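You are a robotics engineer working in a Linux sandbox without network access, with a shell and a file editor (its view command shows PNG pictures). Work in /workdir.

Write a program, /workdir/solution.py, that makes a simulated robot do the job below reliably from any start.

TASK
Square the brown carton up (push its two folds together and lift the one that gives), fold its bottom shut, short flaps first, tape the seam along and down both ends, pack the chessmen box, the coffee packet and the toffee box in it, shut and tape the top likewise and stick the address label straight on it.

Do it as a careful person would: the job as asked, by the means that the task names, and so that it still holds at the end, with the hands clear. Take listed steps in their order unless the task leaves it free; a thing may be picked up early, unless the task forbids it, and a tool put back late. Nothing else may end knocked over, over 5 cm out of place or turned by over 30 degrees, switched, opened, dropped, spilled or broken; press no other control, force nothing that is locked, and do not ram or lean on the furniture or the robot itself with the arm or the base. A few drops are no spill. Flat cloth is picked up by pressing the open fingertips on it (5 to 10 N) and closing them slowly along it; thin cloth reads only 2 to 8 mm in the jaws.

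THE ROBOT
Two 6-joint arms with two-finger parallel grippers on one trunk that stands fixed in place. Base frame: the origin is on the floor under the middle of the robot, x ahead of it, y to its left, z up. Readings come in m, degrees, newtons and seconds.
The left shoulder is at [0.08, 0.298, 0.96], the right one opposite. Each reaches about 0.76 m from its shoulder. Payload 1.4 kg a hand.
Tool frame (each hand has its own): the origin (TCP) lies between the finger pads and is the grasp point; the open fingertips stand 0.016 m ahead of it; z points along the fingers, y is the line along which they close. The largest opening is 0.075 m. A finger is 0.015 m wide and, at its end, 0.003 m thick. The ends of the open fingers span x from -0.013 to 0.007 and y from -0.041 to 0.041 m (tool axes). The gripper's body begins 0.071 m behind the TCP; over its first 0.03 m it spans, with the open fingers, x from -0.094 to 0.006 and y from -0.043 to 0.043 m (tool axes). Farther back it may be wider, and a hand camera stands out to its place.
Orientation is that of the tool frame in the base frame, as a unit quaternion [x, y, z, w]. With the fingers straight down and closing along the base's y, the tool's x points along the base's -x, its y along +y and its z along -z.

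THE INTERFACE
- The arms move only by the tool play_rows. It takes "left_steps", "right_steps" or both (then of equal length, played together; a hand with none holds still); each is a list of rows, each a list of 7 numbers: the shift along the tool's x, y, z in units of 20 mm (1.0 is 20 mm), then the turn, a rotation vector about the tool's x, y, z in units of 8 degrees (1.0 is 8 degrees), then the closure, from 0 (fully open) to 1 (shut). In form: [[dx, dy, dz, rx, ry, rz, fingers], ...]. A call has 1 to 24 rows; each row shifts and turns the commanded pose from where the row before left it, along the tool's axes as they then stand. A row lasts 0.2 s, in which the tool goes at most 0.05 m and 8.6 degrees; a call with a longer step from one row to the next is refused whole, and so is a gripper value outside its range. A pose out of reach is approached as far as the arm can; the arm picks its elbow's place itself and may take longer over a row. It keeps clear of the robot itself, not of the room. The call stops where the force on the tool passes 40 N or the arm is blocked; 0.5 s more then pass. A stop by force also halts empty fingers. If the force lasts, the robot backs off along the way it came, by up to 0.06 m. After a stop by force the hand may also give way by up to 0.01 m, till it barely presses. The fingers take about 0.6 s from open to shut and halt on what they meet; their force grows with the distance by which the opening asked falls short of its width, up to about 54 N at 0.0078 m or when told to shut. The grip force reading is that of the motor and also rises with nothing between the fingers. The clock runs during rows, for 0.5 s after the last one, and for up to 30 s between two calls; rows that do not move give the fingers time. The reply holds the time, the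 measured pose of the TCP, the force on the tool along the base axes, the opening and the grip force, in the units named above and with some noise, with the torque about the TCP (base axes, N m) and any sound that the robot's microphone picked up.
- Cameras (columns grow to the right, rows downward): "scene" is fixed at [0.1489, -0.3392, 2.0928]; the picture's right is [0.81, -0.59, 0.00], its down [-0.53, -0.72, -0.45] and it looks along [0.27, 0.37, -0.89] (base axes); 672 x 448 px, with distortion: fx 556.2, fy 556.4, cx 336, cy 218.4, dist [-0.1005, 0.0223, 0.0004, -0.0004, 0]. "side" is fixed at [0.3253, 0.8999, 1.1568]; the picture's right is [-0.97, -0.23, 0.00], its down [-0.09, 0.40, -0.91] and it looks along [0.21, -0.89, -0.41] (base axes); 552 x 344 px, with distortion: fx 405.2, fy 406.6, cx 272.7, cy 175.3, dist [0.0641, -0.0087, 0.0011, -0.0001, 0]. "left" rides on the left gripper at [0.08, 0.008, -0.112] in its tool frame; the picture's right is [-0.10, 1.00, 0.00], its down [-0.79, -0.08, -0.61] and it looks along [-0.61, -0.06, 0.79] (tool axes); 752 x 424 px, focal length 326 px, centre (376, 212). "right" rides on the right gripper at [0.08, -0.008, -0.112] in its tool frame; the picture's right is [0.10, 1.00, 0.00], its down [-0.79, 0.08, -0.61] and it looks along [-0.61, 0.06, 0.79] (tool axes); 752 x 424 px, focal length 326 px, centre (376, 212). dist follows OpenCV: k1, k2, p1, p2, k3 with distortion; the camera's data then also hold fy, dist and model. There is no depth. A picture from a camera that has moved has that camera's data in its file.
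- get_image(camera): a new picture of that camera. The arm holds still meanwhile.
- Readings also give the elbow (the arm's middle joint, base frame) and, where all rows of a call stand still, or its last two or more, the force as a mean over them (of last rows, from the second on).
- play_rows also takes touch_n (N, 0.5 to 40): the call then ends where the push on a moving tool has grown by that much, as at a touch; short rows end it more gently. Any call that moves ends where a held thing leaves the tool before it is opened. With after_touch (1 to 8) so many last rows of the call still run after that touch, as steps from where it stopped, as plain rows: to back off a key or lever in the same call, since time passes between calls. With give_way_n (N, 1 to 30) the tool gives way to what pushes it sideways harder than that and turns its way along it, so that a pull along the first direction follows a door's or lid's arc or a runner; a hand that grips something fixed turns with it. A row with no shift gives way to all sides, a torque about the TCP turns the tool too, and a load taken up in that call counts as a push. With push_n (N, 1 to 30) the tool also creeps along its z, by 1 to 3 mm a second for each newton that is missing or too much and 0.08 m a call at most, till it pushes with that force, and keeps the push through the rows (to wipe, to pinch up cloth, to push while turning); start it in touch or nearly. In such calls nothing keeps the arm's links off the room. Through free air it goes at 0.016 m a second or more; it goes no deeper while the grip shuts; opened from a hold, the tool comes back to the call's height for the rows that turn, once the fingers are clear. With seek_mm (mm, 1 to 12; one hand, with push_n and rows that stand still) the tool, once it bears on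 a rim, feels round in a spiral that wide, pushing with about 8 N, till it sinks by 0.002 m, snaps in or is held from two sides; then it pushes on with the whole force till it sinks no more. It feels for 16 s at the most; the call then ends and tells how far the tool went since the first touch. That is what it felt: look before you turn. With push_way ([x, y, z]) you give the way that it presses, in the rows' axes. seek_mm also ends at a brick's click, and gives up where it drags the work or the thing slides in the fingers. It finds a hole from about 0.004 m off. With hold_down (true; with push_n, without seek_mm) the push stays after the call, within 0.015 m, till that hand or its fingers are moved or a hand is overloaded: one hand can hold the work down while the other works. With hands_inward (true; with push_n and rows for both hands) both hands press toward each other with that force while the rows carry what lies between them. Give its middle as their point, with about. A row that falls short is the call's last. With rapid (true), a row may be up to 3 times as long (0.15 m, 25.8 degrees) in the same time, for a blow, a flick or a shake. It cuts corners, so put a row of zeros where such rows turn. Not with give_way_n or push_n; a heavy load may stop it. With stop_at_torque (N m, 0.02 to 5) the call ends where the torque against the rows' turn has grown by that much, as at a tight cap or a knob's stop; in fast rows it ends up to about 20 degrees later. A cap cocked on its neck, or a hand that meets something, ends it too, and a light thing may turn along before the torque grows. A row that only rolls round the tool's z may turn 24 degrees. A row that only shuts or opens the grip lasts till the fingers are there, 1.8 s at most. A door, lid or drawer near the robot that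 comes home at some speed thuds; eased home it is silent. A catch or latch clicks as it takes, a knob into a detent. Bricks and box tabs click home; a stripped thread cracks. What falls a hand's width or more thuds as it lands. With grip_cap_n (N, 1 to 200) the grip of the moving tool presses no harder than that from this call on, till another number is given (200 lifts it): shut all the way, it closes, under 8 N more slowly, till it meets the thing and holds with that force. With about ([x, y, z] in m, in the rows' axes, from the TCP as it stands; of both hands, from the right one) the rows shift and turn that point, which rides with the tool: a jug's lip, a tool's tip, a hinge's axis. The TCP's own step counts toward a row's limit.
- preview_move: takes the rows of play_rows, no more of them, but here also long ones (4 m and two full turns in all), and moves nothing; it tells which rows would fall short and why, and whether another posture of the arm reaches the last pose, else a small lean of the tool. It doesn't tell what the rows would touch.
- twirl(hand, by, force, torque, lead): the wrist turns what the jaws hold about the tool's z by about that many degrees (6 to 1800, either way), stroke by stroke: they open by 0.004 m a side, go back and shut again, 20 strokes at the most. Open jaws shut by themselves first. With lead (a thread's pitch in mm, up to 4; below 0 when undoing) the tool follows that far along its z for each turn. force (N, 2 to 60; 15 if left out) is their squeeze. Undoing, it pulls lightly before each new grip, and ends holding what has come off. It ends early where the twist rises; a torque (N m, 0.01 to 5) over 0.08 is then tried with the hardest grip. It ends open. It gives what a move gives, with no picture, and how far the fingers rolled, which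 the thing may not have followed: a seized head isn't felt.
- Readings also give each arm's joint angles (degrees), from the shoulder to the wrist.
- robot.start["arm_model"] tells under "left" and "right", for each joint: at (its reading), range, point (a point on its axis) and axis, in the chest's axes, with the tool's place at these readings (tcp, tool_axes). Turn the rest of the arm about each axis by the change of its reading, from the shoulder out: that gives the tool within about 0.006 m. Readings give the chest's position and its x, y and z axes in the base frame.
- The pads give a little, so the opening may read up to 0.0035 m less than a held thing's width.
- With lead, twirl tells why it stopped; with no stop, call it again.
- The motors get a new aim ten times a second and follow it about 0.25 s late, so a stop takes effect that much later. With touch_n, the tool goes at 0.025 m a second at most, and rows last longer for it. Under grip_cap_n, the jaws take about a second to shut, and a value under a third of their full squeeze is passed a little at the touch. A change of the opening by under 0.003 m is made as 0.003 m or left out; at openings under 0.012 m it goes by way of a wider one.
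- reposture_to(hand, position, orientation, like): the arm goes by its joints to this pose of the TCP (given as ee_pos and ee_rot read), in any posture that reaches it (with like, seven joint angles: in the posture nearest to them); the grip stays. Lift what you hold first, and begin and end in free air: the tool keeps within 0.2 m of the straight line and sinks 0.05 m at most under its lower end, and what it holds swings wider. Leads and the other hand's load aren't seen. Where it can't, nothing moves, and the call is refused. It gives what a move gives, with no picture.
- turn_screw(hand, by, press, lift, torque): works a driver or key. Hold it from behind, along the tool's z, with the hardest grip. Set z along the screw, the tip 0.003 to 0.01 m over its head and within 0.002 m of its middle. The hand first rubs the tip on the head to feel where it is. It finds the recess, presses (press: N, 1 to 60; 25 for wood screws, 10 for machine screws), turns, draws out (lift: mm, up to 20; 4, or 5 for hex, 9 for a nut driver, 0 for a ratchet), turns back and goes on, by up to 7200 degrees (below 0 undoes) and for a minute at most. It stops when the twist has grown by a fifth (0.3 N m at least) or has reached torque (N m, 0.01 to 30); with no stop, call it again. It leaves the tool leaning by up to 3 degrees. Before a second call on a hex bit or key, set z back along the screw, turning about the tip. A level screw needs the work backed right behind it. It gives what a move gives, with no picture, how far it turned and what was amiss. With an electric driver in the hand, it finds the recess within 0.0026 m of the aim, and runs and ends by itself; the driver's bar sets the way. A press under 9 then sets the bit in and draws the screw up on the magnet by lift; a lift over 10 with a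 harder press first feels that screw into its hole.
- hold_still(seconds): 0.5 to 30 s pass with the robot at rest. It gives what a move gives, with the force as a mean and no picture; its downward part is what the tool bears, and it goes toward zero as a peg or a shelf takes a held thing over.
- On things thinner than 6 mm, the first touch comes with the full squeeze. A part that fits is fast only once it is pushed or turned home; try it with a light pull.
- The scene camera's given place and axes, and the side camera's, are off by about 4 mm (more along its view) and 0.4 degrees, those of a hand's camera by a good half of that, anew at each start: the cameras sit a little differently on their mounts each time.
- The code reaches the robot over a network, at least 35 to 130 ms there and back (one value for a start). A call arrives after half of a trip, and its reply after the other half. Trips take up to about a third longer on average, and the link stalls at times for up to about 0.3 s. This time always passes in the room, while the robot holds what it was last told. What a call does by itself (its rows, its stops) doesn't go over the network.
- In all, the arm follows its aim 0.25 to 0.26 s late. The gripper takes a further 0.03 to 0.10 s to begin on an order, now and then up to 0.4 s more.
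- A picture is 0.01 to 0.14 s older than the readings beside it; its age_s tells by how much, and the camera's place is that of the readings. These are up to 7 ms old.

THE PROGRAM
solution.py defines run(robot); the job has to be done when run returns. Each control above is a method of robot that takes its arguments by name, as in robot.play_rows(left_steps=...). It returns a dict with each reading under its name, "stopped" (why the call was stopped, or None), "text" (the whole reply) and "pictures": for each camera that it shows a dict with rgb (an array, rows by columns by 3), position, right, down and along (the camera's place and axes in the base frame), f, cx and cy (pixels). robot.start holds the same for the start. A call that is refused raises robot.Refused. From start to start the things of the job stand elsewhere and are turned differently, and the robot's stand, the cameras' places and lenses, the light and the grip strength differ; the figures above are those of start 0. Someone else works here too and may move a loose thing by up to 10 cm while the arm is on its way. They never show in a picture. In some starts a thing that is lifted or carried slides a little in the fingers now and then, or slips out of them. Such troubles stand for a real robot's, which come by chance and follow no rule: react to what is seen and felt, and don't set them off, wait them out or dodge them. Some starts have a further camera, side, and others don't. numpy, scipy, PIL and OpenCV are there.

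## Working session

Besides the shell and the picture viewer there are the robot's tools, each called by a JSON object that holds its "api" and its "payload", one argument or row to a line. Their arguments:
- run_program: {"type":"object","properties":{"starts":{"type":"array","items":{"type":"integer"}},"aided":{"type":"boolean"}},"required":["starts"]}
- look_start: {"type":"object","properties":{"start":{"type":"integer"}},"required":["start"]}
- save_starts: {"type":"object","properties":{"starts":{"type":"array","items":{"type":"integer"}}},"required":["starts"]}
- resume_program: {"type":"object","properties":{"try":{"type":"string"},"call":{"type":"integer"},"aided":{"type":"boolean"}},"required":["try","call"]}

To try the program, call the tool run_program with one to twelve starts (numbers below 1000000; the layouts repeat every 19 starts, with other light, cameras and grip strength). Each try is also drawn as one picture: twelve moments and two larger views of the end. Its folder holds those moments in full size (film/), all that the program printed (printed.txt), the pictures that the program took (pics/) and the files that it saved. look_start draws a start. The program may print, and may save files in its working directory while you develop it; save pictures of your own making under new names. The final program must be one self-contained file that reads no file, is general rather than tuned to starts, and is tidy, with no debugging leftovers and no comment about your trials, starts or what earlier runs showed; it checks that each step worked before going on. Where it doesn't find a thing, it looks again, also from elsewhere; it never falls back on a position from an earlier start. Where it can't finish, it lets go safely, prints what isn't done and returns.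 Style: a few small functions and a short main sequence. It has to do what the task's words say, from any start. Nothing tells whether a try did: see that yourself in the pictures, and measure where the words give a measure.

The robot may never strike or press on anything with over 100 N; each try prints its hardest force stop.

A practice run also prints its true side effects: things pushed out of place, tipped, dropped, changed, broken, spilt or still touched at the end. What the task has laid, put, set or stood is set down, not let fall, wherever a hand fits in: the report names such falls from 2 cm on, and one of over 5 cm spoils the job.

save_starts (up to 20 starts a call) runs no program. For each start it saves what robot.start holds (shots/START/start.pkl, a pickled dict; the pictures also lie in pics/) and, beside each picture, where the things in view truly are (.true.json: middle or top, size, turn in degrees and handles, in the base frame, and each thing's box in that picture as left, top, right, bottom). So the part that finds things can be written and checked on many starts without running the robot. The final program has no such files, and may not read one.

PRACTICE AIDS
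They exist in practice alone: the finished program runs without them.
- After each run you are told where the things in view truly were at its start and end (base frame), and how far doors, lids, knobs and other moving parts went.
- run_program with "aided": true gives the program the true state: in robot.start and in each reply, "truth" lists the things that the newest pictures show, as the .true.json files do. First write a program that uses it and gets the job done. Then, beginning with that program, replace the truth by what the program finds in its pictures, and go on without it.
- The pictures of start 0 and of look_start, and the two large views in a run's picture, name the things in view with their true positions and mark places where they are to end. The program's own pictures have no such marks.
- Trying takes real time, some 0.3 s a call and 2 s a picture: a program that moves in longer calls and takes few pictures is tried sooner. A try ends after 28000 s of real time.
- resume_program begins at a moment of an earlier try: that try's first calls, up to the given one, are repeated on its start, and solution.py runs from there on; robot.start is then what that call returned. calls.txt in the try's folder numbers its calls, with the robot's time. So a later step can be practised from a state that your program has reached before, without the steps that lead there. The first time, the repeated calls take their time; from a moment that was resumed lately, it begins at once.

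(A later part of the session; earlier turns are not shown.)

```bash
cd /workdir && cp -r src old/src_085 && cat src/10_motion.py src/15_room.py
```

```text
import re
from functools import lru_cache, partial
from itertools import combinations, islice, product
from types import SimpleNamespace

import cv2
import numpy as np
from scipy.ndimage import maximum_filter1d
from scipy.spatial.distance import cdist
from scipy.spatial.transform import Rotation as Rot

HANDS = ("left", "right")
X, Y, Z = np.eye(3)


class Trouble(Exception):
    """A step didn't work."""


def require(condition, otherwise):
    if not condition:
        raise Trouble(otherwise)
    return condition


def unit(v):
    v = np.asarray(v, float)
    return v / np.linalg.norm(v)


def pose(p=(0, 0, 0), R=np.eye(3)):
    T = np.eye(4)
    T[:3, :3], T[:3, 3] = R, p
    return T


def turn(axis, degrees):
    return Rot.from_rotvec(unit(axis) * np.radians(degrees)).as_matrix()


def nudge(x):
    """A pose from a shift and a rotation vector in degrees."""
    return pose(x[:3], Rot.from_rotvec(np.radians(x[3:6])).as_matrix())


def aim(z, x):
    """The tool's axes with the fingers along z and the camera's side toward x."""
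    z = unit(z)
    y = unit(np.cross(z, x))
    return np.column_stack([np.cross(y, z), y, z])


def at(T, p):
    return np.asarray(p, float) @ T[:3, :3].T + T[:3, 3]


inv = np.linalg.inv
DOWN = aim(-Z, -X)


def apart(A, B):
    """The distance and the angle (degrees) between two poses."""
    return np.linalg.norm(A[:3, 3] - B[:3, 3]), np.degrees(Rot.from_matrix(A[:3, :3].T @ B[:3, :3]).magnitude())


def blend(A, B, s):
    w = Rot.from_matrix(A[:3, :3].T @ B[:3, :3]).as_rotvec()
    return pose(A[:3, 3] + s * (B[:3, 3] - A[:3, 3]), A[:3, :3] @ Rot.from_rotvec(s * w).as_matrix())


class Arm:
    """Closed-form kinematics of one arm. Joint angles are in degrees; the true ones differ from the readings, and the arm sits a little off its place."""

    STIFFNESS = np.radians([230, 230, 230, 12, 12, 12])
    WEIGHTS, SAG = np.array([0, 12.8, 8.8, 4.4, 0, 8.8]), np.array([0, 0.047, 0.055, 0.25, 0.25, 0])

    def __init__(self, model, chest):
        base, shoulder, _, elbow, wrist, bend, roll = np.array(model["point"]) + chest
        q, tool = np.radians(model["at"]), pose(model["tcp"] + np.array(chest), np.array(model["tool_axes"]).T)
        self.range = np.delete(model["range"], 2, axis=0)
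        self.base, self.side = np.r_[base[:2], shoulder[2]], np.sign(model["axis"][0][2])
        self.inset, self.upper, self.fore = (np.linalg.norm(d) for d in (shoulder - self.base, elbow - shoulder, wrist - elbow))
        self.crook = q[1] + q[3] - np.arccos((wrist - elbow)[2] / self.fore)
        link = unit(np.cross(model["axis"][4], model["axis"][5]))
        link *= (bend - wrist) @ link
        self.link, self.centre = np.linalg.norm(link), at(inv(tool), wrist + link)
        self.adjust(np.zeros(6), np.zeros(6))

    def adjust(self, offset, seat):
        self.offset, self.seat = offset, pose(self.base) @ nudge(seat) @ spun(Y, -0.7) @ pose(-self.base)
        self.unseat = inv(self.seat)

    def chain(self, q):
        """The tool's pose, and a point on each joint's axis with that axis."""
        a = np.radians(q)
        out = np.array([np.cos(a[0]), self.side * np.sin(a[0]), 0])
        across = np.array([-out[1], out[0], 0])
        upper, fore, link, bend = (np.sin(t) * out + np.cos(t) * Z for t in (a[1], a[1] + a[2] - self.crook, a[1:4].sum(), a[1:4].sum() + np.pi / 2))
        base, shoulder, elbow, wrist, centre = self.base + np.cumsum([0 * Z, self.inset * out, self.upper * upper, self.fore * fore, self.link * link], axis=0)
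        z = np.sin(a[4]) * link + self.side * np.cos(a[4]) * across
        y = np.sin(a[4]) * across - self.side * np.cos(a[4]) * link
        c, s = np.cos(a[5]), self.side * np.sin(a[5])
        R = np.column_stack([c * bend + s * y, c * y - s * bend, z])
        axes = np.array([self.side * Z, across, across, across, self.side * bend, self.side * z])
        return self.seat @ pose(centre - R @ self.centre, R), at(self.seat, [base, shoulder, elbow, wrist, centre, centre]), axes @ self.seat[:3, :3].T

    def solve(self, T):
        """Joint angles for a tool pose, and how many degrees they keep from their limits (below 0: out of reach)."""
        T = self.unseat @ T
        reach = at(T, self.centre) - self.base
        yaw = np.arctan2(reach[1], reach[0])
        out, across = np.array([[np.cos(yaw), np.sin(yaw), 0], [-np.sin(yaw), np.cos(yaw), 0]])
        z = T[:3, 2]
        pitch = np.pi - np.arctan2(z @ out, -z[2])
        bend = np.cos(pitch) * out - np.sin(pitch) * Z
        r, h = reach @ out - self.inset - self.link * np.sin(pitch), reach[2] - self.link * np.cos(pitch)
        cosine = (r * r + h * h - self.upper ** 2 - self.fore ** 2) / (2 * self.upper * self.fore)
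        elbow = np.arccos(np.clip(cosine, -1, 1))
        shoulder = np.arctan2(r, h) - np.arctan2(self.fore * np.sin(elbow), self.upper + self.fore * np.cos(elbow))
        roll = self.side * np.arctan2(-T[:3, 1] @ bend, T[:3, 0] @ bend)
        q = np.degrees([self.side * yaw, shoulder, elbow + self.crook, pitch - shoulder - elbow - self.crook, np.arccos(np.clip(self.side * z @ across, -1, 1)), roll])
        read = q - self.offset
        return q, min((read - self.range[:, 0]).min(), (self.range[:, 1] - read).min(), (0.985 - cosine) * 150)

    def droop(self, q):
        """How far each joint gives, unread, under the weight of the links beyond it."""
        T, points, axes = self.chain(q)
        levers = np.vstack([(points[:-1] + points[1:]) / 2, at(T, (-0.035, 0, -0.11))]) - points[:, None]
        torque = np.triu(levers[..., 0] * axes[:, 1:2] - levers[..., 1] * axes[:, :1]) @ self.WEIGHTS
        return self.SAG * torque + 0.1 * np.tanh(torque / 0.15)

    def sense(self, T):
        """The true joint angles at which the robot reads this pose."""
        q = self.solve(self.seat @ T)[0] + self.offset
        return q + self.droop(q)

    def jacobian(self, q):
        T, points, axes = self.chain(q)
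        return np.vstack([np.cross(axes, T[:3, 3] - points).T, axes.T])

    def order(self, T, wrench):
        """The pose to command so that the soft arm is truly at T while it exerts this force and torque."""
        q, margin = self.solve(T)
        limits = self.range.T + [[1, 1, 18, 1, 1, 1], [-1] * 6]
        require(margin > 0 or np.less(apart(self.chain(np.clip(q, *limits + self.offset))[0], T), (0.016, 6)).all(), "a pose is out of reach")
        q = q - self.offset - self.droop(q) + wrench @ self.jacobian(q) / self.STIFFNESS
        return self.unseat @ self.chain(np.clip(q, *limits))[0]


class Step:
    """A pose of the tool with the force that a point of the tool exerts there."""

    def __init__(self, T, force=(0, 0, 0), point=(0, 0, 0.016)):
        self.T, self.wrench = T, np.r_[force, np.cross(T[:3, :3] @ point, force)]

    def toward(self, other, s):
        step = Step(blend(self.T, other.T, s))
        step.wrench = self.wrench + s * (other.wrench - self.wrench)
        return step


def camera_pose(picture):
    return pose(picture["position"], Rot.from_matrix(np.column_stack([picture[k] for k in ("right", "down", "along")])).as_matrix())


def short_steps(lines):
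    """The hands' poses after the first ones, with others between them where a step is too long for a row."""
    for last, line in zip(lines, lines[1:]):
        n = 1 + int(max(max(np.array(apart(last[h], line[h])) / (0.048, 8.4)) for h in line))
        yield from ({h: blend(last[h], line[h], (k + 1) / n) for h in line} for k in range(n))


def row(A, B, closure):
    D = inv(A) @ B
    return np.r_[D[:3, 3] / 0.02, Rot.from_matrix(D[:3, :3]).as_rotvec(degrees=True) / 8, closure].tolist()


class Body:
    """Moves both hands through true poses and keeps the latest readings."""

    def __init__(self, robot):
        self.robot, self.now, self.heard, self.clamped, self.astray = robot, robot.start, "", {}, set()
        self.arm = {h: Arm(self.now["arm_model"][h], self.now["chest position"]) for h in HANDS}
        self.told = {h: self.read(h) for h in HANDS}
        self.goal = {h: Step(self.tool(h)) for h in HANDS}
        self.closure = {h: 0.0 for h in HANDS}
        self.load = {h: (0, np.zeros(3)) for h in HANDS}
        self.lens = {h: inv(self.told[h]) @ camera_pose(self.now["pictures"][h]) for h in HANDS}
        self.mount = {camera: np.zeros(6) for camera in self.now["pictures"]}

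    def read(self, hand):
        return pose(self.now[hand + "_ee_pos"], Rot.from_quat(self.now[hand + "_ee_rot"]).as_matrix())

    def joints(self, hand):
        return self.arm[hand].sense(self.read(hand))

    def tool(self, hand):
        return self.arm[hand].chain(self.joints(hand))[0]

    def lag(self, hand):
        return (self.tool(hand) - self.goal[hand].T)[:3, 3]

    def opening(self, hand):
        return self.now[hand + "_opening"]

    def picture(self, camera):
        return self.robot.get_image(camera=camera)["pictures"][camera]

    def order(self, hand, step):
        weight, centre = self.load[hand]
        return self.arm[hand].order(step.T, step.wrench + Step(step.T, weight * Z, centre).wrench)

    def play(self, tracks, **options):
        """Play the steps, one a row where they are short enough. Losing touch with what isn't clamped doesn't end them."""
        lines = [{h: self.order(h, step) for h, step in zip(tracks, steps)} for steps in zip(*tracks.values())]
        while lines:
            lines = list(short_steps([self.told, *lines]))
            rows = {h + "_steps": [row(a[h], b[h], self.closure[h]) for a, b in zip([self.told, *lines], lines[:24])] for h in tracks}
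            self.now = self.robot.play_rows(**rows, **options)
            self.heard += str(self.now.get("heard", ""))
            why = self.now["stopped"] or next((f"{k}: {v}" for k, v in self.now.items() if "out of reach" in k), None)
            self.told.update(lines[:24][-1])
            if why:
                self.told, self.astray = {h: self.read(h) for h in HANDS}, set(HANDS)
                if "left the tool" not in why or any(self.opening(h) < width / 2 for h, width in self.clamped.items()):
                    self.goal = {h: Step(self.tool(h)) for h in HANDS}
                    raise Trouble(why)
                print("   went on after:", why[:70])  # dbg
            lines = lines[int(re.search(r"row (\d+)|$", why)[1] or 1) if why else 24:]
        self.goal.update({h: track[-1] for h, track in tracks.items()})

    def move(self, speed=0.15, spin=35, rest=0, **ways):
        """Each named hand goes straight through its poses or steps; the hands keep time with each other."""
        ways = {h: [self.goal[h]] + [s if isinstance(s, Step) else Step(s) for s in (w if isinstance(w, list) else [w])] for h, w in ways.items()}
        tracks = {h: [] for h in ways}
        for i in range(1, max(map(len, ways.values()))):
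            legs = {h: (w[min(i - 1, len(w) - 1)], w[min(i, len(w) - 1)]) for h, w in ways.items()}
            seconds = max(max(np.array(apart(a.T, b.T)) / (speed, spin)) + np.linalg.norm(a.wrench[:3] - b.wrench[:3]) / 20 for a, b in legs.values())
            n = max(1, int(np.ceil(seconds / 0.2 - 1e-6)))
            for h, (a, b) in legs.items():
                tracks[h] += [a.toward(b, (k + 1) / n) for k in range(n)]
        self.play({h: t + t[-1:] * rest for h, t in tracks.items()})

    def pair(self, steps, **pace):
        """Both hands go through steps that are given side by side."""
        self.move(**dict(zip(HANDS, map(list, zip(*steps)))), **pace)

    def swing(self, hand, way, speed=0.2, spin=38, rest=0):
        """Go through these joint angles on straight lines of the joints."""
        arm, track = self.arm[hand], []
        for q0, q1 in zip(way, way[1:]):
            poses = [arm.chain(q)[0] for q in np.linspace(q0, q1, 11)]
            n = int(np.ceil(50 * max(max(d / speed, a / spin) for d, a in map(apart, poses, poses[1:])))) or 1
            track += [Step(arm.chain(q)[0]) for q in np.linspace(q0, q1, n + 1)[1:]]
        if hand in self.astray:
            self.play({hand: track[:2]})
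            self.realign(hand)
            track = track[2:] or track[-1:]
        self.play({hand: track + track[-1:] * rest})

    def realign(self, hand):
        """A stop leaves the commanded pose uncertain; in free air it can be set anew."""
        T = self.told[hand]
        self.astray.discard(hand)
        self.now = self.robot.reposture_to(hand=hand, position=T[:3, 3].tolist(), orientation=Rot.from_matrix(T[:3, :3]).as_quat().tolist(), like=list(self.now[hand + "_joint angles"]))

    def wait(self, seconds):
        self.now = self.robot.hold_still(seconds=seconds)

    def grip(self, hand, closure, rows=1, **options):
        self.closure[hand] = closure
        self.clamped.pop(hand, None)
        self.play({hand: [self.goal[hand]] * rows}, **options)


TIP = 0.016


def tip(p, R, point=(0, 0, TIP)):
    """The tool pose that puts this point of the tool at p."""
    return pose(np.asarray(p) - R @ point, R)


def up(T, height):
    return pose(height * Z) @ T


def back(T, distance):
    return T @ pose(-distance * Z)


def heading(T):
    return np.degrees(np.arctan2(T[1, 0], T[0, 0]))


def spun(axis, degrees):
    return pose(R=turn(axis, degrees))


def leaning(azimuth, lean, tilt=0):
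    """Tool axes with the fingers pointing down and toward an azimuth, the camera behind and below them."""
    return turn(Z, azimuth) @ turn(Y, -lean) @ turn(X, tilt) @ DOWN


def hand_balls():
    """Balls (x, y, z, radius, finger's side) that fill the gripper, in its tool frame."""
    balls = [(x, y, -0.084, 0.015, 0) for x in np.linspace(-0.082, -0.006, 5) for y in np.linspace(-0.031, 0.031, 4)]
    balls += [(-0.044, 0, z, 0.03, 0) for z in (-0.115, -0.14, -0.166)]
    balls += [(x, 0, -0.126, 0.007, 0) for x in (0, 0.02, 0.04, 0.06)] + [(0.09, 0, -0.126, 0.021, 0)]
    for depth in (0.002, 0.012, 0.024, 0.036, 0.048, 0.06, 0.074):
        r, back = 0.0015 + 0.12 * depth, -0.001 - 0.7 * depth - 5.5 * depth ** 2
        balls += [(x, side * r, TIP - depth, r, side) for side in (-1, 1) for x in np.linspace(0.007 - r, back, 2 + int(depth / 0.015))]
    return np.array(balls)


HAND = hand_balls()


CUBE = np.array([[i, j, k] for i in (0, 1) for j in (0, 1) for k in (0, 1)])
EDGES = np.array([(a, a | bit) for a in range(8) for bit in (1, 2, 4) if not a & bit])


def block(x, y, z):
    """The corners of a box with these spans."""
    return np.where(CUBE, [x[1], y[1], z[1]], [x[0], y[0], z[0]]).astype(float)


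TRUNK = np.array([block((-0.12, 0.16), (-0.47, 0.47), (0.79, 0.877)), block((-0.08, 0), (-0.04, 0.04), (0.87, 2))]
                 + [block((0.02, 0.12), (y - 0.045, y + 0.045), (0.87, 1)) for y in (-0.3, 0.3)])


def balls(arm, q, gap):
    """Centres and radii of balls that fill the hand, wrist and forearm."""
    T, points, axes = arm.chain(q)
    elbow, wrist, centre = points[2:5]
    behind = -arm.side * axes[4]
    links = [centre + 0.07 * behind, (centre + wrist) / 2 + 0.055 * behind, *np.linspace(wrist, elbow, 7)]
    return np.vstack([at(T, HAND[:, :3] + np.outer(HAND[:, 4], gap / 2 * Y)), links]), np.r_[HAND[:, 3], [0.037] * len(links)]


def upper_arm(arm, q):
    return np.linspace(*arm.chain(q)[1][1:3], 7)


def hulls(arm, q, gap):
    """Convex shapes that hold the fingers, the hand and the links."""
    centres, radii = balls(arm, q, gap)
    T, points, _ = arm.chain(q)
    cubes = np.r_[centres, points[1:2]][:, None] + np.r_[radii + 0.005, 0.045][:, None, None] * (2 * CUBE - 1) @ T[:3, :3].T
    hand, links = cubes[:len(HAND)], cubes[len(HAND):]
    return [part.reshape(-1, 3) for part in (hand[HAND[:, 4] < 0], hand[HAND[:, 4] > 0], hand[:23], hand[23:28], np.r_[hand[22:23], links[:3]], links[2:-1], links[-2:])]


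def distances(points, boxes):
    """How far each point lies outside each box."""
    sides = boxes[:, [4, 2, 1]] - boxes[:, :1]
    size = np.linalg.norm(sides, axis=2)
    axes = sides / size[..., None]
    d = np.abs((points @ axes.reshape(-1, 3).T).reshape(len(points), -1, 3) - np.einsum("bij,bj->bi", axes, boxes.mean(1))) - size / 2
    return np.linalg.norm(np.maximum(d, 0), axis=2) + np.minimum(d.max(2), 0)


LATTICE = np.prod(1 - np.abs(np.array(list(product(np.linspace(0, 1, 5), repeat=3)))[:, None] - CUBE), axis=2)


def between(thing, boxes):
    """The distance between a thing and some boxes."""
    return min(distances((LATTICE @ a).reshape(-1, 3), b).min() for a, b in ((thing.solid(), boxes), (boxes, thing.solid())))


class Thing:
    """Boxes in a frame of their own; the first so many of them show in its colour."""

    def __init__(self, T, parts, colour=None, coloured=None):
        self.pose, self.parts, self.colour, self.coloured = T, np.reshape(parts, (-1, 8, 3)), colour, coloured
        self.size = np.ptp(self.parts[0], axis=0)

    def boxes(self):
        return at(self.pose, self.parts)

    solid = boxes

    def moved(self, T):
        return Thing(T, self.parts, self.colour, self.coloured)

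    def varied(self, x):
        return self.moved(self.pose @ nudge(x))

    def spread(self):
        """How far the thing may be from its known pose when it slides and turns on the table."""
        across = np.abs(self.pose[2, :3]).round()
        return np.r_[0.00001 + 0.015 * (1 - across), 0.001 + 8 * across]


class Room:
    """What stands around the robot, the places planned for the work, and ways that keep clear."""

    def __init__(self, body):
        self.body, self.packed, self.lost, self.sealed, self.labelling, self.fold_height = body, [], set(), False, None, 0.0013
        self.things, self.places, self.held, self.homes, self.seen = {}, {}, {}, {}, {}

    def besides(self, **things):
        """This room with some things added or replaced, for planning."""
        room = Room(self.body)
        room.things = {**self.things, **things}
        return room

    def spare(self, thing, skip=(), overhang=0.0):
        """The room that a thing would have on the table."""
        points = thing.solid().reshape(-1, 3)
        low, high = self.things["table"].parts[0, [0, 7], :2]
        others = np.concatenate([t.solid() for name, t in self.things.items() if name not in (*skip, "table")])
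        return min(between(thing, others), np.minimum(points[:, :2] - low, high - points[:, :2]).min() + overhang)

    def shape(self, hand, q, gap=None):
        arm = self.body.arm[hand]
        centres, radii = balls(arm, q, self.body.opening(hand) if gap is None else gap)
        if hand in self.held:
            name, grip = self.held[hand]
            centres = np.vstack([centres, *at(arm.chain(q)[0] @ inv(grip), LATTICE[::4] @ self.things[name].parts)])
        return centres, np.pad(radii, (0, len(centres) - len(radii)))

    def gauge(self, hand, skip=(), gap=None):
        """A function that tells the room left around this arm at given joint angles."""
        skip = (*skip, *(name for name, _ in self.held.values()))
        boxes = np.concatenate([thing.boxes() for name, thing in self.things.items() if name not in skip])
        other = HANDS[hand == "left"]
        posture = self.body.arm[other].solve(REST[other])[0] if "resting" in skip else self.body.joints(other)
        theirs, sizes = map(np.concatenate, zip(self.shape(other, posture), (upper_arm(self.body.arm[other], posture), [0.07] * 7)))

        def clearance(q):
            centres, radii = self.shape(hand, q, gap)
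            if "fingers" in skip:
                radii[:len(HAND)][HAND[:, 2] > -0.04] = -1
            upper = upper_arm(self.body.arm[hand], q)
            own = min((distances(centres, TRUNK).min(1) - radii).min(), (cdist(centres[:28], upper).min(1) - radii[:28]).min() - 0.042)
            if own < 0.04:
                read, fat = balls(self.body.arm[hand], q - self.body.arm[hand].offset, gap or 0)
                own = min(own, (distances(at(self.body.arm[hand].unseat, read), TRUNK).min(1) - fat).min() - 0.009)
            near = min((distances(centres, boxes).min(1) - radii).min(), 4 * own)
            return near if other in skip else min(near, (cdist(centres, theirs) - radii[:, None] - sizes).min() - 0.025 * ("resting" in skip))
        return clearance

    def choose(self, options, skip, gap, fits=None, least=0.15):
        """Of options (poses by hand, handicap, result), the result of the one that the arms take most easily, or None.

        An option's ease runs from 0 to 1; fits(result) may lower it."""
        gauge = lru_cache(partial(self.gauge, skip=skip if "resting" in skip else (*skip, *HANDS), gap=gap))
        best, chosen = -np.inf, None
        for ways, handicap, result in sorted(options, key=lambda option: option[1]):
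            ease, needed, postures = 1, max(least, best + handicap), []
            for hand, T in ((h, T) for h, poses in ways.items() for T in poses if ease > needed):
                q, margin = self.body.arm[hand].solve(T)
                ease = min(ease, margin / 15, (80 - abs(q[4] - 90)) / 15)
                postures.append((hand, q))
            for hand, q in postures:
                ease = min(ease, gauge(hand)(q) / 0.015) if ease > needed else ease
            ease = min(ease, fits(result)) if fits and ease > needed else ease
            if ease > needed:
                best, chosen = ease - handicap, result
                self.ease = (round(float(ease), 2), round(float(handicap), 2))  # dbg
        return chosen

    def travel(self, hand, T, keep=0.025, skip=(), **pace):
        """Take the hand to a pose through free air."""
        arm = self.body.arm[hand]
        clearance = self.gauge(hand, skip, max(self.body.opening(hand), 0.075 * (1 - self.body.closure[hand])))
        for margin in (keep, keep / 2, keep / 5):
            way = find_way(arm, clearance, self.body.goal[hand].T, T, margin)
            if way:
                return self.body.swing(hand, way, **pace)
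            print("   travel", hand, "lacks", margin)  # dbg
        raise Trouble(f"there is no free way for the {hand} hand")


LEVERS = np.radians([0.4, 0.4, 0.35, 0.25, 0.2, 0.12])


def find_way(arm, clearance, start, goal, keep):
    """Joint angles between which straight moves keep clear, found by growing a tree from either end."""
    rng = np.random.default_rng(0)
    ends = np.array([arm.solve(start)[0], arm.solve(goal)[0]])
    tight = np.array([clearance(q) for q in ends]) - 0.003

    def free(a, b):
        qs = rng.permutation(np.linspace(a, b, 2 + int(np.abs(a - b) @ LEVERS / 0.015)))
        return all(clearance(q) >= min(keep, *(tight + 0.12 * np.abs(ends - q) @ LEVERS)) for q in qs)

    if free(*ends):
        return list(ends)
    trees = [[[q]] for q in ends]
    for n in range(600):
        tree, other = trees[n % 2], trees[1 - n % 2]
        branch = tree[-1] if n < 8 else tree[rng.integers(len(tree))]
        spread = rng.normal(0, rng.uniform(0.2, 1), 6) * (n >= 8)
        q, margin = arm.solve(pose(0.04 * Z + 0.08 * spread[:3]) @ arm.chain(branch[-1])[0] @ nudge(spread * [0, 0, 0, 20, 20, 20]))
        if margin > 3 and free(branch[-1], q):
            tree.append(branch + [q])
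            nearest = min(other, key=lambda b: np.abs(b[-1] - q) @ LEVERS)
            for mate in (nearest, other[-1]):
                if free(q, mate[-1]):
                    way = (tree[-1] + mate[::-1])[::1 - n % 2 * 2]
                    for k in range(len(way) - 2, 0, -1):
                        if free(way[k - 1], way[k + 1]):
                            del way[k]
                    return way
    return None
```

```bash
cd /workdir && cat src/22_carton.py src/25_gun.py src/30_hand.py src/55_goods.py src/70_places.py src/80_main.py
```

```text
TABLE = 0.74
LONG, WIDE, CARD, FLAP = 0.22, 0.15, 0.0035, 0.075
RIM = (0.0507, 0.047)
TOP, SHUT = RIM[0] + CARD, (90, 90, 90, 90)


class Carton:
    """x runs along the seam and z along the tube. Sides 0 to 3 face -y, +x, +y and -x; folds are in degrees, inward."""

    colour, coloured = "brown", None

    def __init__(self, T, angle=90, under=(0, 0, 0, 0), over=(0, 0, 0, 0)):
        self.pose, self.angle, self.under, self.over = T, angle, np.array(under, float), np.array(over, float)

    def wall(self, side):
        """The frame at the middle of a wall's inner face, with y inward."""
        middle = (-WIDE / 2 * turn(Z, self.angle) @ X, LONG / 2 * X)[side % 2]
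        return self.pose @ spun(Z, side // 2 * 180) @ pose(middle, turn(Z, side % 2 * self.angle))

    def flap(self, side, fold=None, under=False):
        """The frame at the middle of a flap's crease, with y inward and z along the flap."""
        fold = (self.under if under else self.over)[side] if fold is None else fold
        return self.wall(side) @ spun(Y, 180 * under) @ pose(RIM[side % 2] * Z, turn(X, -fold))

    def boxes(self):
        return at(self.pose, panels(self.angle, tuple(self.under), tuple(self.over)))

    def moved(self, T):
        return Carton(T, self.angle, self.under, self.over)

    def stands(self):
        return abs(self.pose[2, 2]) > 0.7

    def solid(self):
        corners = at(inv(self.pose), self.boxes().reshape(-1, 3))
        return at(self.pose, [block(*zip(corners.min(0), corners.max(0)))])

    def varied(self, x):
        rise = abs(self.pose[2, 1]) * WIDE / 2 * np.diff(np.sin(np.radians([self.angle, self.angle + x[6]])))
        return Carton(up(self.pose @ nudge(x), rise), self.angle + x[6], self.under, self.over + x[7:])

    def spread(self):
        shut = self.over.min() > 80
        return np.r_[Thing.spread(self), 8 if self.under.min() < 80 and not shut else 2, 0.001 + (1 + 8 * (self.over > 15)) * (not shut)]

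    def __repr__(self):  # dbg
        return f"{self.pose[:3, 3].round(3)} yaw={heading(self.pose):.1f} z={self.pose[2, 2]:.2f} a={self.angle:.0f} un={self.under.round().astype(int)} ov={self.over.round().astype(int)}"  # dbg

    def renamed(self, R):
        """The same carton, described in that one of its frames which is nearest to these axes."""
        order = [2, 1, 0, 3]
        flipped = Carton(self.pose @ spun(X, 180), 180 - self.angle, self.over[order], self.under[order])
        turned = [Carton(c.pose @ spun(Z, 180), c.angle, np.roll(c.under, 2), np.roll(c.over, 2)) for c in (self, flipped)]
        return max([self, flipped] + turned, key=lambda c: np.sum(c.pose[:3, :3] * R))


@lru_cache
def panels(angle, under, over):
    """The walls and flaps as boxes in the carton's frame."""
    carton, boxes = Carton(np.eye(4), angle, under, over), []
    for side in range(4):
        half, rim = (LONG, WIDE)[side % 2] / 2, RIM[side % 2]
        boxes.append(at(carton.wall(side), block((-half, half), (-CARD, 0), (-rim, rim))))
        boxes += [at(carton.flap(side, under=end), block((0.003 - half, half - 0.003), (-CARD, 0), (0, FLAP))) for end in (True, False)]
    return np.array(boxes)


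def on_flap(along, out, skew, facing):
    """The tool's pose in a flap's frame, with the jaws on its two faces."""
    return tip((along, -CARD / 2, out), turn(Y, skew) @ aim(-Z, facing * X))


def disc(radius, z, n):
    """So many boxes, laid across each other, that together are nearly round."""
    half = radius * np.tan(np.pi / 2 / n)
    return np.array([block((-radius, radius), (-half, half), z) @ turn(Z, 180 * k / n) for k in range(n)])


ROLLER, ROLL, RADIUS = np.array([0.231, -0.033, 0]), np.array([0.128, 0.027, 0]), 0.012
GUN = [block((-0.06, 0.064), (-0.0105, 0.0105), (-0.014, 0.014)), *(ROLL + disc(0.0515, (-0.026, 0.027), 5)), ROLLER + block((-0.06, 0.012), (-0.012, 0.026), (-0.029, 0.026))]


def gun_at(roller, way, slope):
    """The gun's pose with its roller here, drawn along this way with its handle raised by so many degrees."""
    nose = -turn(np.cross(way, Z), slope) @ way
    return tip(roller, aim(np.cross(Z, way), nose), ROLLER)


def gun_grip(lean, facing=1):
    """The tool's pose in the gun's frame, with its camera toward the nose or (facing -1) away from it."""
    return tip((0.055 if facing > 0 else 0.005 + 0.001 * lean, 0, -0.019), turn(Y, -lean) @ aim(-Z, facing * X))


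def brick(size, colour):
    return Thing(pose((0, 0, TABLE + size[2] / 2)), (CUBE - 0.5) * size, colour)


GOODS = {"chessmen box": brick((0.125, 0.055, 0.042), "wood"), "coffee packet": brick((0.105, 0.056, 0.04), "red"), "toffee box": brick((0.09, 0.05, 0.034), "blue")}
LYING = aim(-X, -Y)
MODELS = {"carton": Carton(pose((0, 0, TABLE + 0.0063), LYING), 2), "gun": Thing(pose((0, 0, TABLE + 0.029)), GUN, "warm", 6),
          "label": Thing(pose((0, 0, TABLE + 0.075)), block((-0.057, 0.057), (-0.038, 0.038), (0, 0.0003)), "white"), **GOODS}
FEEDER = block((-0.033, 0.085), (-0.06, 0.06), (-0.075, -0.001))


def grid(xs, ys, yaws):
    """Poses on the floor's plan; x and y are in centimetres."""
    turns = [turn(Z, yaw) for yaw in yaws]
    return [pose((x / 100, y / 100, 0), R) for x, y, R in product(xs, ys, turns)]


def effort(A, B):
    """A handicap for going from one pose to another."""
    return 3 * np.linalg.norm((A - B)[:2, 3]) + 0.25 * np.linalg.norm((A - B)[:3, :3])


def set_on(thing, T, lift=0.0):
    """The thing in this pose, but at the height where it rests on the table."""
    return thing.moved(up(T, TABLE + lift - thing.moved(T).boxes()[..., 2].min()))


def footprint(T, *spans):
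    """A place on the table, as rectangles around a pose."""
    return Thing(up(T, TABLE - T[2, 3]), [block(x, y, (0, 0.15)) for x, y in spans])


def confirm(b, room, name, views=None):
    """Make sure, with the hand close by, that a thing is still where it was."""
    before = room.things[name]
    if not locate(room, name, views or look(b), [before]):
        room.lost.add(name)
        raise Trouble(f"the {name} is out of sight")
    require(effort(before.pose, room.things[name].pose) < 0.1, f"the {name} has moved")
    return room.things[name]


def clamp(b, hand, width, force=200):
    b.grip(hand, 1, 6, grip_cap_n=force)
    require(0.85 * width - 0.002 < b.opening(hand) < width + 0.006, f"the {hand} hand has no proper grip")
    b.clamped[hand] = b.opening(hand)


def let_go(b, room, hand, gap):
    room.held.pop(hand, None)
    b.load[hand] = (0, Z)
    b.grip(hand, max(0, 1 - gap / 0.075), 3)


def pick(b, room, hand, name, grip):
    """Take the gun or a good from above and lift it a little."""
    weight, force = (2, 16) if name in GOODS else (3, 200)
    b.closure[hand] = 0 if name in GOODS else 0.3
    room.travel(hand, up(room.things[name].pose @ grip, 0.055), keep=0.02, rest=1)
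    thing = confirm(b, room, name)
    b.move(**{hand: [up(thing.pose @ grip, 0.05), thing.pose @ grip]}, speed=0.07)
    clamp(b, hand, thing.size[1], force)
    check(b, room, "gripped")
    room.homes.setdefault(name, thing.pose)
    room.lost.add(name)
    room.held[hand], b.load[hand] = (name, grip), (weight, at(inv(grip), thing.parts.mean((0, 1))))
    b.move(**{hand: up(thing.pose @ grip, 0.025)}, speed=0.08)


def put(b, room, hand, T):
    name, grip = room.held[hand]
    thing = set_on(room.things[name], T)
    room.travel(hand, up(thing.pose @ grip, 0.025), keep=0.015, speed=0.15)
    b.move(**{hand: thing.pose @ grip}, speed=0.05)
    check(b, room, "put")
    room.things[name] = thing
    let_go(b, room, hand, thing.size[1] + 0.03)
    b.move(**{hand: up(thing.pose @ grip, 0.055)}, speed=0.1)


def from_above(grip, *poses):
    return [up(T @ grip, z) for T in poses for z in (0.055, 0)]


def pressers(hand, points):
    """Options for pressing on these points with the edge of the shut fingers."""
    side = 1 if hand == "left" else -1
    for azimuth, tilt, facing in product(range(-30, 121, 15), (25, 40, 52, 62), (1, -1)):
        R = turn(Z, -side * azimuth) @ turn(Y, -tilt) @ turn(Z, 90 * facing) @ DOWN
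        way = [tip(p, R, (0, -0.003 * facing, TIP)) for p in points]
        yield {hand: way + [back(way[0], 0.03), back(way[-1], 0.03)]}, tilt / 150 + abs(azimuth - 75) / 300, way


def drag(b, room, name, goal, spots, force):
    """Slide a thing toward the goal by fingertips on these spots of it, pressed down with this force."""
    thing, ways = room.things[name], {}
    poses = [blend(thing.pose, goal, s) for s in np.linspace(0, 1, 5)]
    for hand, spot in spots.items():
        ways[hand] = require(room.choose(pressers(hand, [at(T, spot) for T in poses]), ("fingers", name), gap=0), f"the {name} is out of reach")
        b.closure[hand] = 1
        room.travel(hand, back(ways[hand][0], 0.03), keep=0.02, rest=1)
    confirm(b, room, name)
    room.things[name] = thing.moved(goal)
    b.move(**{h: [w[0], Step(w[0], -force * Z)] + [Step(B, force * (0.5 * unit((B - A)[:3, 3] + 1e-4 * Z) - Z)) for A, B in zip(w, w[1:])]
              for h, w in ways.items()}, speed=0.06)
    check(b, room, "dragged")
    b.move(**{h: [w[-1], back(w[-1], 0.03)] for h, w in ways.items()}, speed=0.08, rest=1)
    find(b, room, name, *(thing.moved(T) for T in poses[::-1]))
    rest(b, room, *spots)


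ANYWHERE = grid(range(24, 65, 4), range(-44, 77, 4), range(0, 180, 30))


def unpacked(room):
    return sorted((name for name in GOODS if name in room.things), key=lambda name: room.things[name].pose[0, 3])


def brick_grip(good, azimuth, lean, along=0.0, tilt=0):
    """The tool's pose in a good's frame, with the jaws across its width."""
    return spun(Z, azimuth) @ pose((along, 0, good.size[2] / 2 - 0.006 - 0.00015 * max(lean, 0)), turn(X, tilt) @ leaning(0, lean))


def grips_on(room, name):
    """The hands and grips, with handicaps, that can take a good where it lies."""
    good = room.things[name]
    grips = [(hand, brick_grip(good, azimuth, lean, -end * (good.size[0] / 2 - 0.025), tilt), 0.4 * end + lean / 400 + abs(tilt) / 30)
             for hand, azimuth, lean, end, tilt in product(HANDS, (0, 180), range(0, 51, 10), (0, 1), (0, -10, 10))]
    grips = [g for g in grips if room.body.arm[g[0]].solve(good.pose @ g[1])[1] > 3]
    return [(hand, grip, cost) for hand, grip, cost in grips if room.choose([({hand: from_above(grip, good.pose)}, 0, True)], (name,), 0.075)]


def packing_grip(room, name, good):
    """Which way round the left hand can take a good with upright fingers, or None."""
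    return room.choose([({"left": from_above(brick_grip(good, a, -3, 0.02), good.pose)}, 0, a) for a in (0, 180)], (name, "resting"), 0.075, least=0.3)


def shift(b, room, name, places, wanted):
    """Put a good on one of these places where it is as wanted; tells whether there was one."""
    good = room.things[name]
    places = sorted((up(T, good.pose[2, 3]) for T in places), key=partial(effort, good.pose))
    grips = sorted(grips_on(room, name), key=lambda g: g[2])[:24]
    places = islice((T for T in places if room.spare(good.moved(T), (name,), 0.015) > 0.03 and wanted(good.moved(T))), 60 * bool(grips))
    options = [({hand: from_above(grip, T, good.pose)}, cost + 0.2 * effort(T, good.pose), (hand, grip, T))
               for place in places for T in (place, place @ spun(Z, 180)) for hand, grip, cost in grips]
    chosen = room.choose(options, (name, "resting"), 0.075)
    if chosen:
        hand, grip, T = chosen
        pick(b, room, hand, name, grip)
        put(b, room, hand, T)
        find(b, room, name)
        rest(b, room, hand)
    return bool(chosen)


def touches_on(room, name, *poses):
    """The hands, with spots on its top, that can press on a good where it lies and in these further poses."""
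    good = room.things[name]
    touches = [(hand, (along, 0, good.size[2] / 2)) for along, hand in product((0, -0.025, 0.025), HANDS)]
    touches.sort(key=lambda touch: max(0.66, np.linalg.norm((at(good.pose, touch[1]) - room.body.arm[touch[0]].base)[:2])))
    return [(hand, spot) for hand, spot in touches if room.choose(pressers(hand, [at(T, spot) for T in (good.pose, *poses)]), ("fingers", name), 0)]


def fetch(b, room, name, wanted):
    """Draw a good that no hand can grip to where it is as wanted, with a fingertip on its top; tells whether there was a way."""
    good = room.things[name]
    least = min(0.005, room.spare(good, (name,)) - 0.003)
    for T in sorted(grid(range(-24, 0, 2), range(-16, 17, 2), [0]) @ good.pose, key=partial(effort, good.pose)) if touches_on(room, name) else ():
        way = [blend(good.pose, T, s) for s in (0.25, 0.5, 0.75, 1)]
        spare = [room.spare(good.moved(P), (name,)) for P in way]
        if spare[-1] > 0.025 and min(spare) > least and wanted(good.moved(T)) and (touches := touches_on(room, name, *way)):
            drag(b, room, name, T, dict(touches[:1]), 5)
            return True
    return False


def lowered(carton, good, across, floor):
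    """The left hand's pose with a good inside the open carton."""
    R = turn(X, 180 * across - 0.7) @ turn(Y, -13 * ramp(floor, 0.09, 0.2))
    return carton.pose @ pose((-0.019, across, floor + good.size[2] / 2 + 0.18 * abs(across) - RIM[1]), R) @ brick_grip(good, 0, -3, 0.02)


def push_to_wall(b, room):
    """Push the first good in the carton to the long wall with the tips of the shut fingers."""
    def inside(across, floor, tilt=0):
        T = lowered(room.things["carton"], room.packed[0], across, floor)
        return tip(at(T, TIP * Z), turn(room.things["carton"].pose[:3, 0], tilt) @ T[:3, :3])

    b.grip("left", 1, 4, grip_cap_n=200)
    room.travel("left", inside(0, 0.2), keep=0.02, rest=1)
    confirm(b, room, "carton")
    b.move(left=[inside(0, 0.19), inside(0, 0.14), inside(0, 0.075), inside(-0.028, 0.05)], speed=0.08)
    b.move(left=[inside(-0.028, 0), inside(-0.008, 0, 10), inside(0.012, 0, 12)], speed=0.04)
    check(b, room, "pushed")
    b.move(left=[inside(-0.004, 0, 5), inside(0, 0.09), inside(0, 0.18)], speed=0.08)


def stow(b, room, name):
    """Set a good down in the open carton: the second goes beside the first and the third on top of both."""
    good, count = room.things[name], len(room.packed)
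    across, floor = (0.022, -0.029, 0)[count], max(below.size[2] for below in room.packed) if count == 2 else 0
    if count == 1:
        push_to_wall(b, room)
    pick(b, room, "left", name, brick_grip(good, packing_grip(room, name, good), -3, 0.02))
    room.travel("left", lowered(room.things["carton"], good, 0, 0.21), keep=0.02, speed=0.15, rest=1)
    inside = partial(lowered, confirm(b, room, "carton"), good)
    b.move(left=[inside(0, 0.2), inside(0, 0.14), inside(0, 0.075), inside(across, 0.055)], speed=0.08)
    b.move(left=inside(across, floor), speed=0.05)
    check(b, room, "down")
    require(b.opening("left") > 0.03 and b.lag("left")[2] < 0.012, f"the {name} isn't down in the carton")
    let_go(b, room, "left", good.size[1] + 0.007)
    room.packed.append(room.things.pop(name))
    b.move(left=[inside(across, floor + 0.03), inside(0, floor + 0.045), inside(0, 0.09), inside(0, 0.18)], speed=0.08)
    check(b, room, "stowed")


def easy_to_grip(room, name, good):
    return len(grips_on(room.besides(**{name: good}), name)) > 4


def give_way(b, room, name, other):
    """Move the other good away from the line between this one and the middle of the table."""
    line = np.linspace(room.things[name].pose[:3, 3], (0.42, 0, TABLE), 12)

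    def away(good):
        return distances(line, good.solid()).min() > 0.12 and easy_to_grip(room, other, good)

    if not grips_on(room, other):
        return fetch(b, room, other, partial(easy_to_grip, room, other))
    return not away(room.things[other]) and shift(b, room, other, ANYWHERE, away)


def pack(b, room, name):
    """Slide the open carton aside, get a good to where the left hand can take it upright, and stow it."""
    def handy(good, slack=0.01):
        return all(packing_grip(room, name, good.moved(pose((x, y, 0)) @ good.pose)) is not None for x, y in set(product((slack, -slack), repeat=2)))

    for _ in range(8 * (name in room.things)):
        bring(b, room, room.places["packing"].pose)
        if handy(room.things[name], 0):
            return stow(b, room, name)
        require(shift(b, room, name, grid(range(26, 55, 2), range(-6, 31, 2), range(0, 180, 20)), handy)
                or not easy_to_grip(room, name, room.things[name]) and fetch(b, room, name, partial(easy_to_grip, room, name))
                or any(give_way(b, room, name, other) for other in unpacked(room) if other != name), f"the {name} is out of reach")
    require(name not in room.things, f"the {name} doesn't stay where it is put")


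def reserve(room, name, ideal, spans, poses, skip, yaws=(0,), overhang=0.05):
    """Choose a place near the ideal one where this footprint has room and the hands reach these poses(place)."""
    ways = poses(np.eye(4))
    places = [pose(ideal[:3, 3]) @ T @ pose(R=ideal[:3, :3]) for T in grid(range(-5, 11), range(-7, 14), yaws)]
    options = [({h: T @ w for h, w in ways.items()}, 1.5 * effort(T, ideal), footprint(T, *spans)) for T in places]
    room.places[name] = require(room.choose(options, skip, 0.075, lambda place: room.spare(place, skip, overhang) > 0.01), f"there is no {name} place")
    print("place", name, room.places[name].pose[:2, 3], round(heading(room.places[name].pose)), room.ease)  # dbg
    return room.places[name].pose


def working_poses(T):
    ways = dict(left=[], right=[at_ends(set_on(Carton(T), T).pose, away=0.025)[1].T])
    for c in (set_on(Carton(T), T), set_on(Carton(T, under=SHUT), T)):
        ways["left"] += [on_far_flap(c, 8).T, on_left_flap(c, -20).T, roller(c, TAPING, -END - 0.025, -0.02, 84).T, roller(c, TAPING, -0.1, RADIUS, 72).T, roller(c, TAPING, END + 0.04, -0.04, 55).T,
                         roller(c, TAPING, END + 0.012, RADIUS, 45).T]
        ways["right"] += [astride(c, 100).T, holder(c, -0.02), *sidestep(c)]
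    return ways


def lying_poses(T):
    lying = set_on(Carton(T), T @ spun(X, 90))
    left, right = at_ends(lying.pose, away=0.025)
    return dict(left=[left.T], right=[right.T, *scoop(lying.renamed(turn(Z, -90) @ LYING))])


def packing_poses(T):
    c = set_on(Carton(T, under=SHUT), T)
    return dict(left=[lowered(c, GOODS["chessmen box"], *p) for p in ((0, 0.21), (0, 0.14), (0.022, 0), (-0.029, 0))], right=[c.flap(0) @ HOLD])


def plan_places(b, room):
    """Decide where the carton is squared, shut, laid on its side and packed."""
    loose = ("carton", "gun", *(name for name in GOODS if grips_on(room, name)))
    work = reserve(room, "work", pose((0.4, 0.13, 0), turn(Z, 48)), [((-0.12, 0.12), (-0.085, 0.085)), ((-0.175, 0.175), (-0.03, 0.03))], working_poses, loose, (0, -4))
    reserve(room, "lying", pose(work[:3, 3] + (0.04, -0.02, -TABLE), turn(Z, 103)), [((-0.14, 0.14), (-0.07, 0.13))], lying_poses, loose, (-6, 0, 6, 12), 0.1)
    reserve(room, "packing", pose((-0.02, 0.13, -TABLE)) @ work, [((-0.12, 0.12), (-0.085, 0.085))], packing_poses, loose, overhang=0.07)
    T, shift, room.places["flat"] = squaring_place(room, loose)
    print("flat", T[:2, 3], round(heading(T) + 90), shift, T is room.things["carton"].pose, room.ease)  # dbg


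def make_room(b, room):
    """Clear the carton's places, and move goods from where it would later stand in the way of the hands."""
    def aside(ways, good, margin=0.025, least=3):
        later = room.besides(**{"carton": set_on(Carton(np.eye(4), under=SHUT), room.places["packing"].pose), name: good})
        return min(between(good, place.solid()) for place in room.places.values()) > margin and len(ways(later, name)) >= least

    park_gun(b, room)
    for name in unpacked(room):
        if aside(grips_on, room.things[name], 0.005, 2):
            continue
        if grips_on(room, name):
            require(shift(b, room, name, ANYWHERE, partial(aside, grips_on)) or aside(grips_on, room.things[name], 0, 0), f"there is no place for the {name}")
        elif not aside(touches_on, room.things[name], 0.005, 2):
            fetch(b, room, name, partial(aside, touches_on))


def free_hands(b, room):
    """Stop pressing, put back what is carried, let go of the carton and draw the hands back. Only the label stays in hand."""
    b.move(**{hand: b.goal[hand].T for hand in HANDS})
    for hand in HANDS:
        if hand in room.held and hand in b.clamped and b.opening(hand) > 0.01:
            put(b, room, hand, room.things[room.held[hand][0]].pose)
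        elif hand in b.clamped or b.closure[hand] == 1 and b.opening(hand) > 0.001:
            let_go(b, room, hand, b.opening(hand) + 0.03)
            b.move(**{hand: back(b.goal[hand].T, 0.04)}, speed=0.08)
    free = [hand for hand in HANDS if hand not in room.held]
    for hand in free * 3:
        try:
            rest(b, room, hand)
        except Trouble as trouble:
            print("Trouble:", trouble)
            b.move(**{hand: back(b.goal[hand].T, 0.04)}, speed=0.06)
    rest(b, room, *free)


def review(b, room):
    """See where everything is now."""
    views = look(b)
    for name in [name for name in room.things if name in MODELS and not room.held]:
        guesses = postures(room) if name == "carton" else [room.things[name]]
        if not locate(room, name, views, guesses) and name in ("carton", *room.lost):
            find(b, room, name, *guesses)


def with_room(*steps):
    def step(b, room):
        for part in (make_room, *steps):
            part(b, room)
    return step


def put_gun_back(b, room):
    if effort(room.things["gun"].pose, room.homes["gun"]) > 0.08:
        move_gun(b, room, [room.homes["gun"]])
        rest(b, room, "left")


STEPS = [("find the things", survey), ("plan the work", plan_places), ("lay the carton ready", with_room(slide_flat)), ("square the carton", with_room(square)), ("stand it up", with_room(stand)),
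         ("shut and tape the bottom", with_room(fold, tape)), ("lay the carton on its side", with_room(lay)), ("stand it on its bottom", with_room(stand)),
         *((f"pack the {name}", partial(pack, name=name)) for name in GOODS),
         ("shut and tape the top", with_room(fold, tape)), ("stick the label on", address), ("put the tape gun back", put_gun_back)]


def attempt(b, room, step):
    """Do a step from free hands and a fresh look; if something goes wrong, begin it again."""
    for _ in range(6):
        try:
            if room.places:
                free_hands(b, room)
                review(b, room)
            step(b, room)
            return True
        except (Trouble, b.robot.Refused) as trouble:
            print("Trouble:", trouble)
            troubled(b, room)  # dbg
    return False


def work(b, room, first=0, last=99):
    for k, (text, step) in list(enumerate(STEPS))[first:last + 1]:
        mark(b, room, k, text)
        if not attempt(b, room, step):
            print("Not done:", "; ".join(text for text, _ in STEPS[k:]))
            return attempt(b, room, free_hands)


def run(robot):
    b = Body(robot)
    work(b, Room(b))
```

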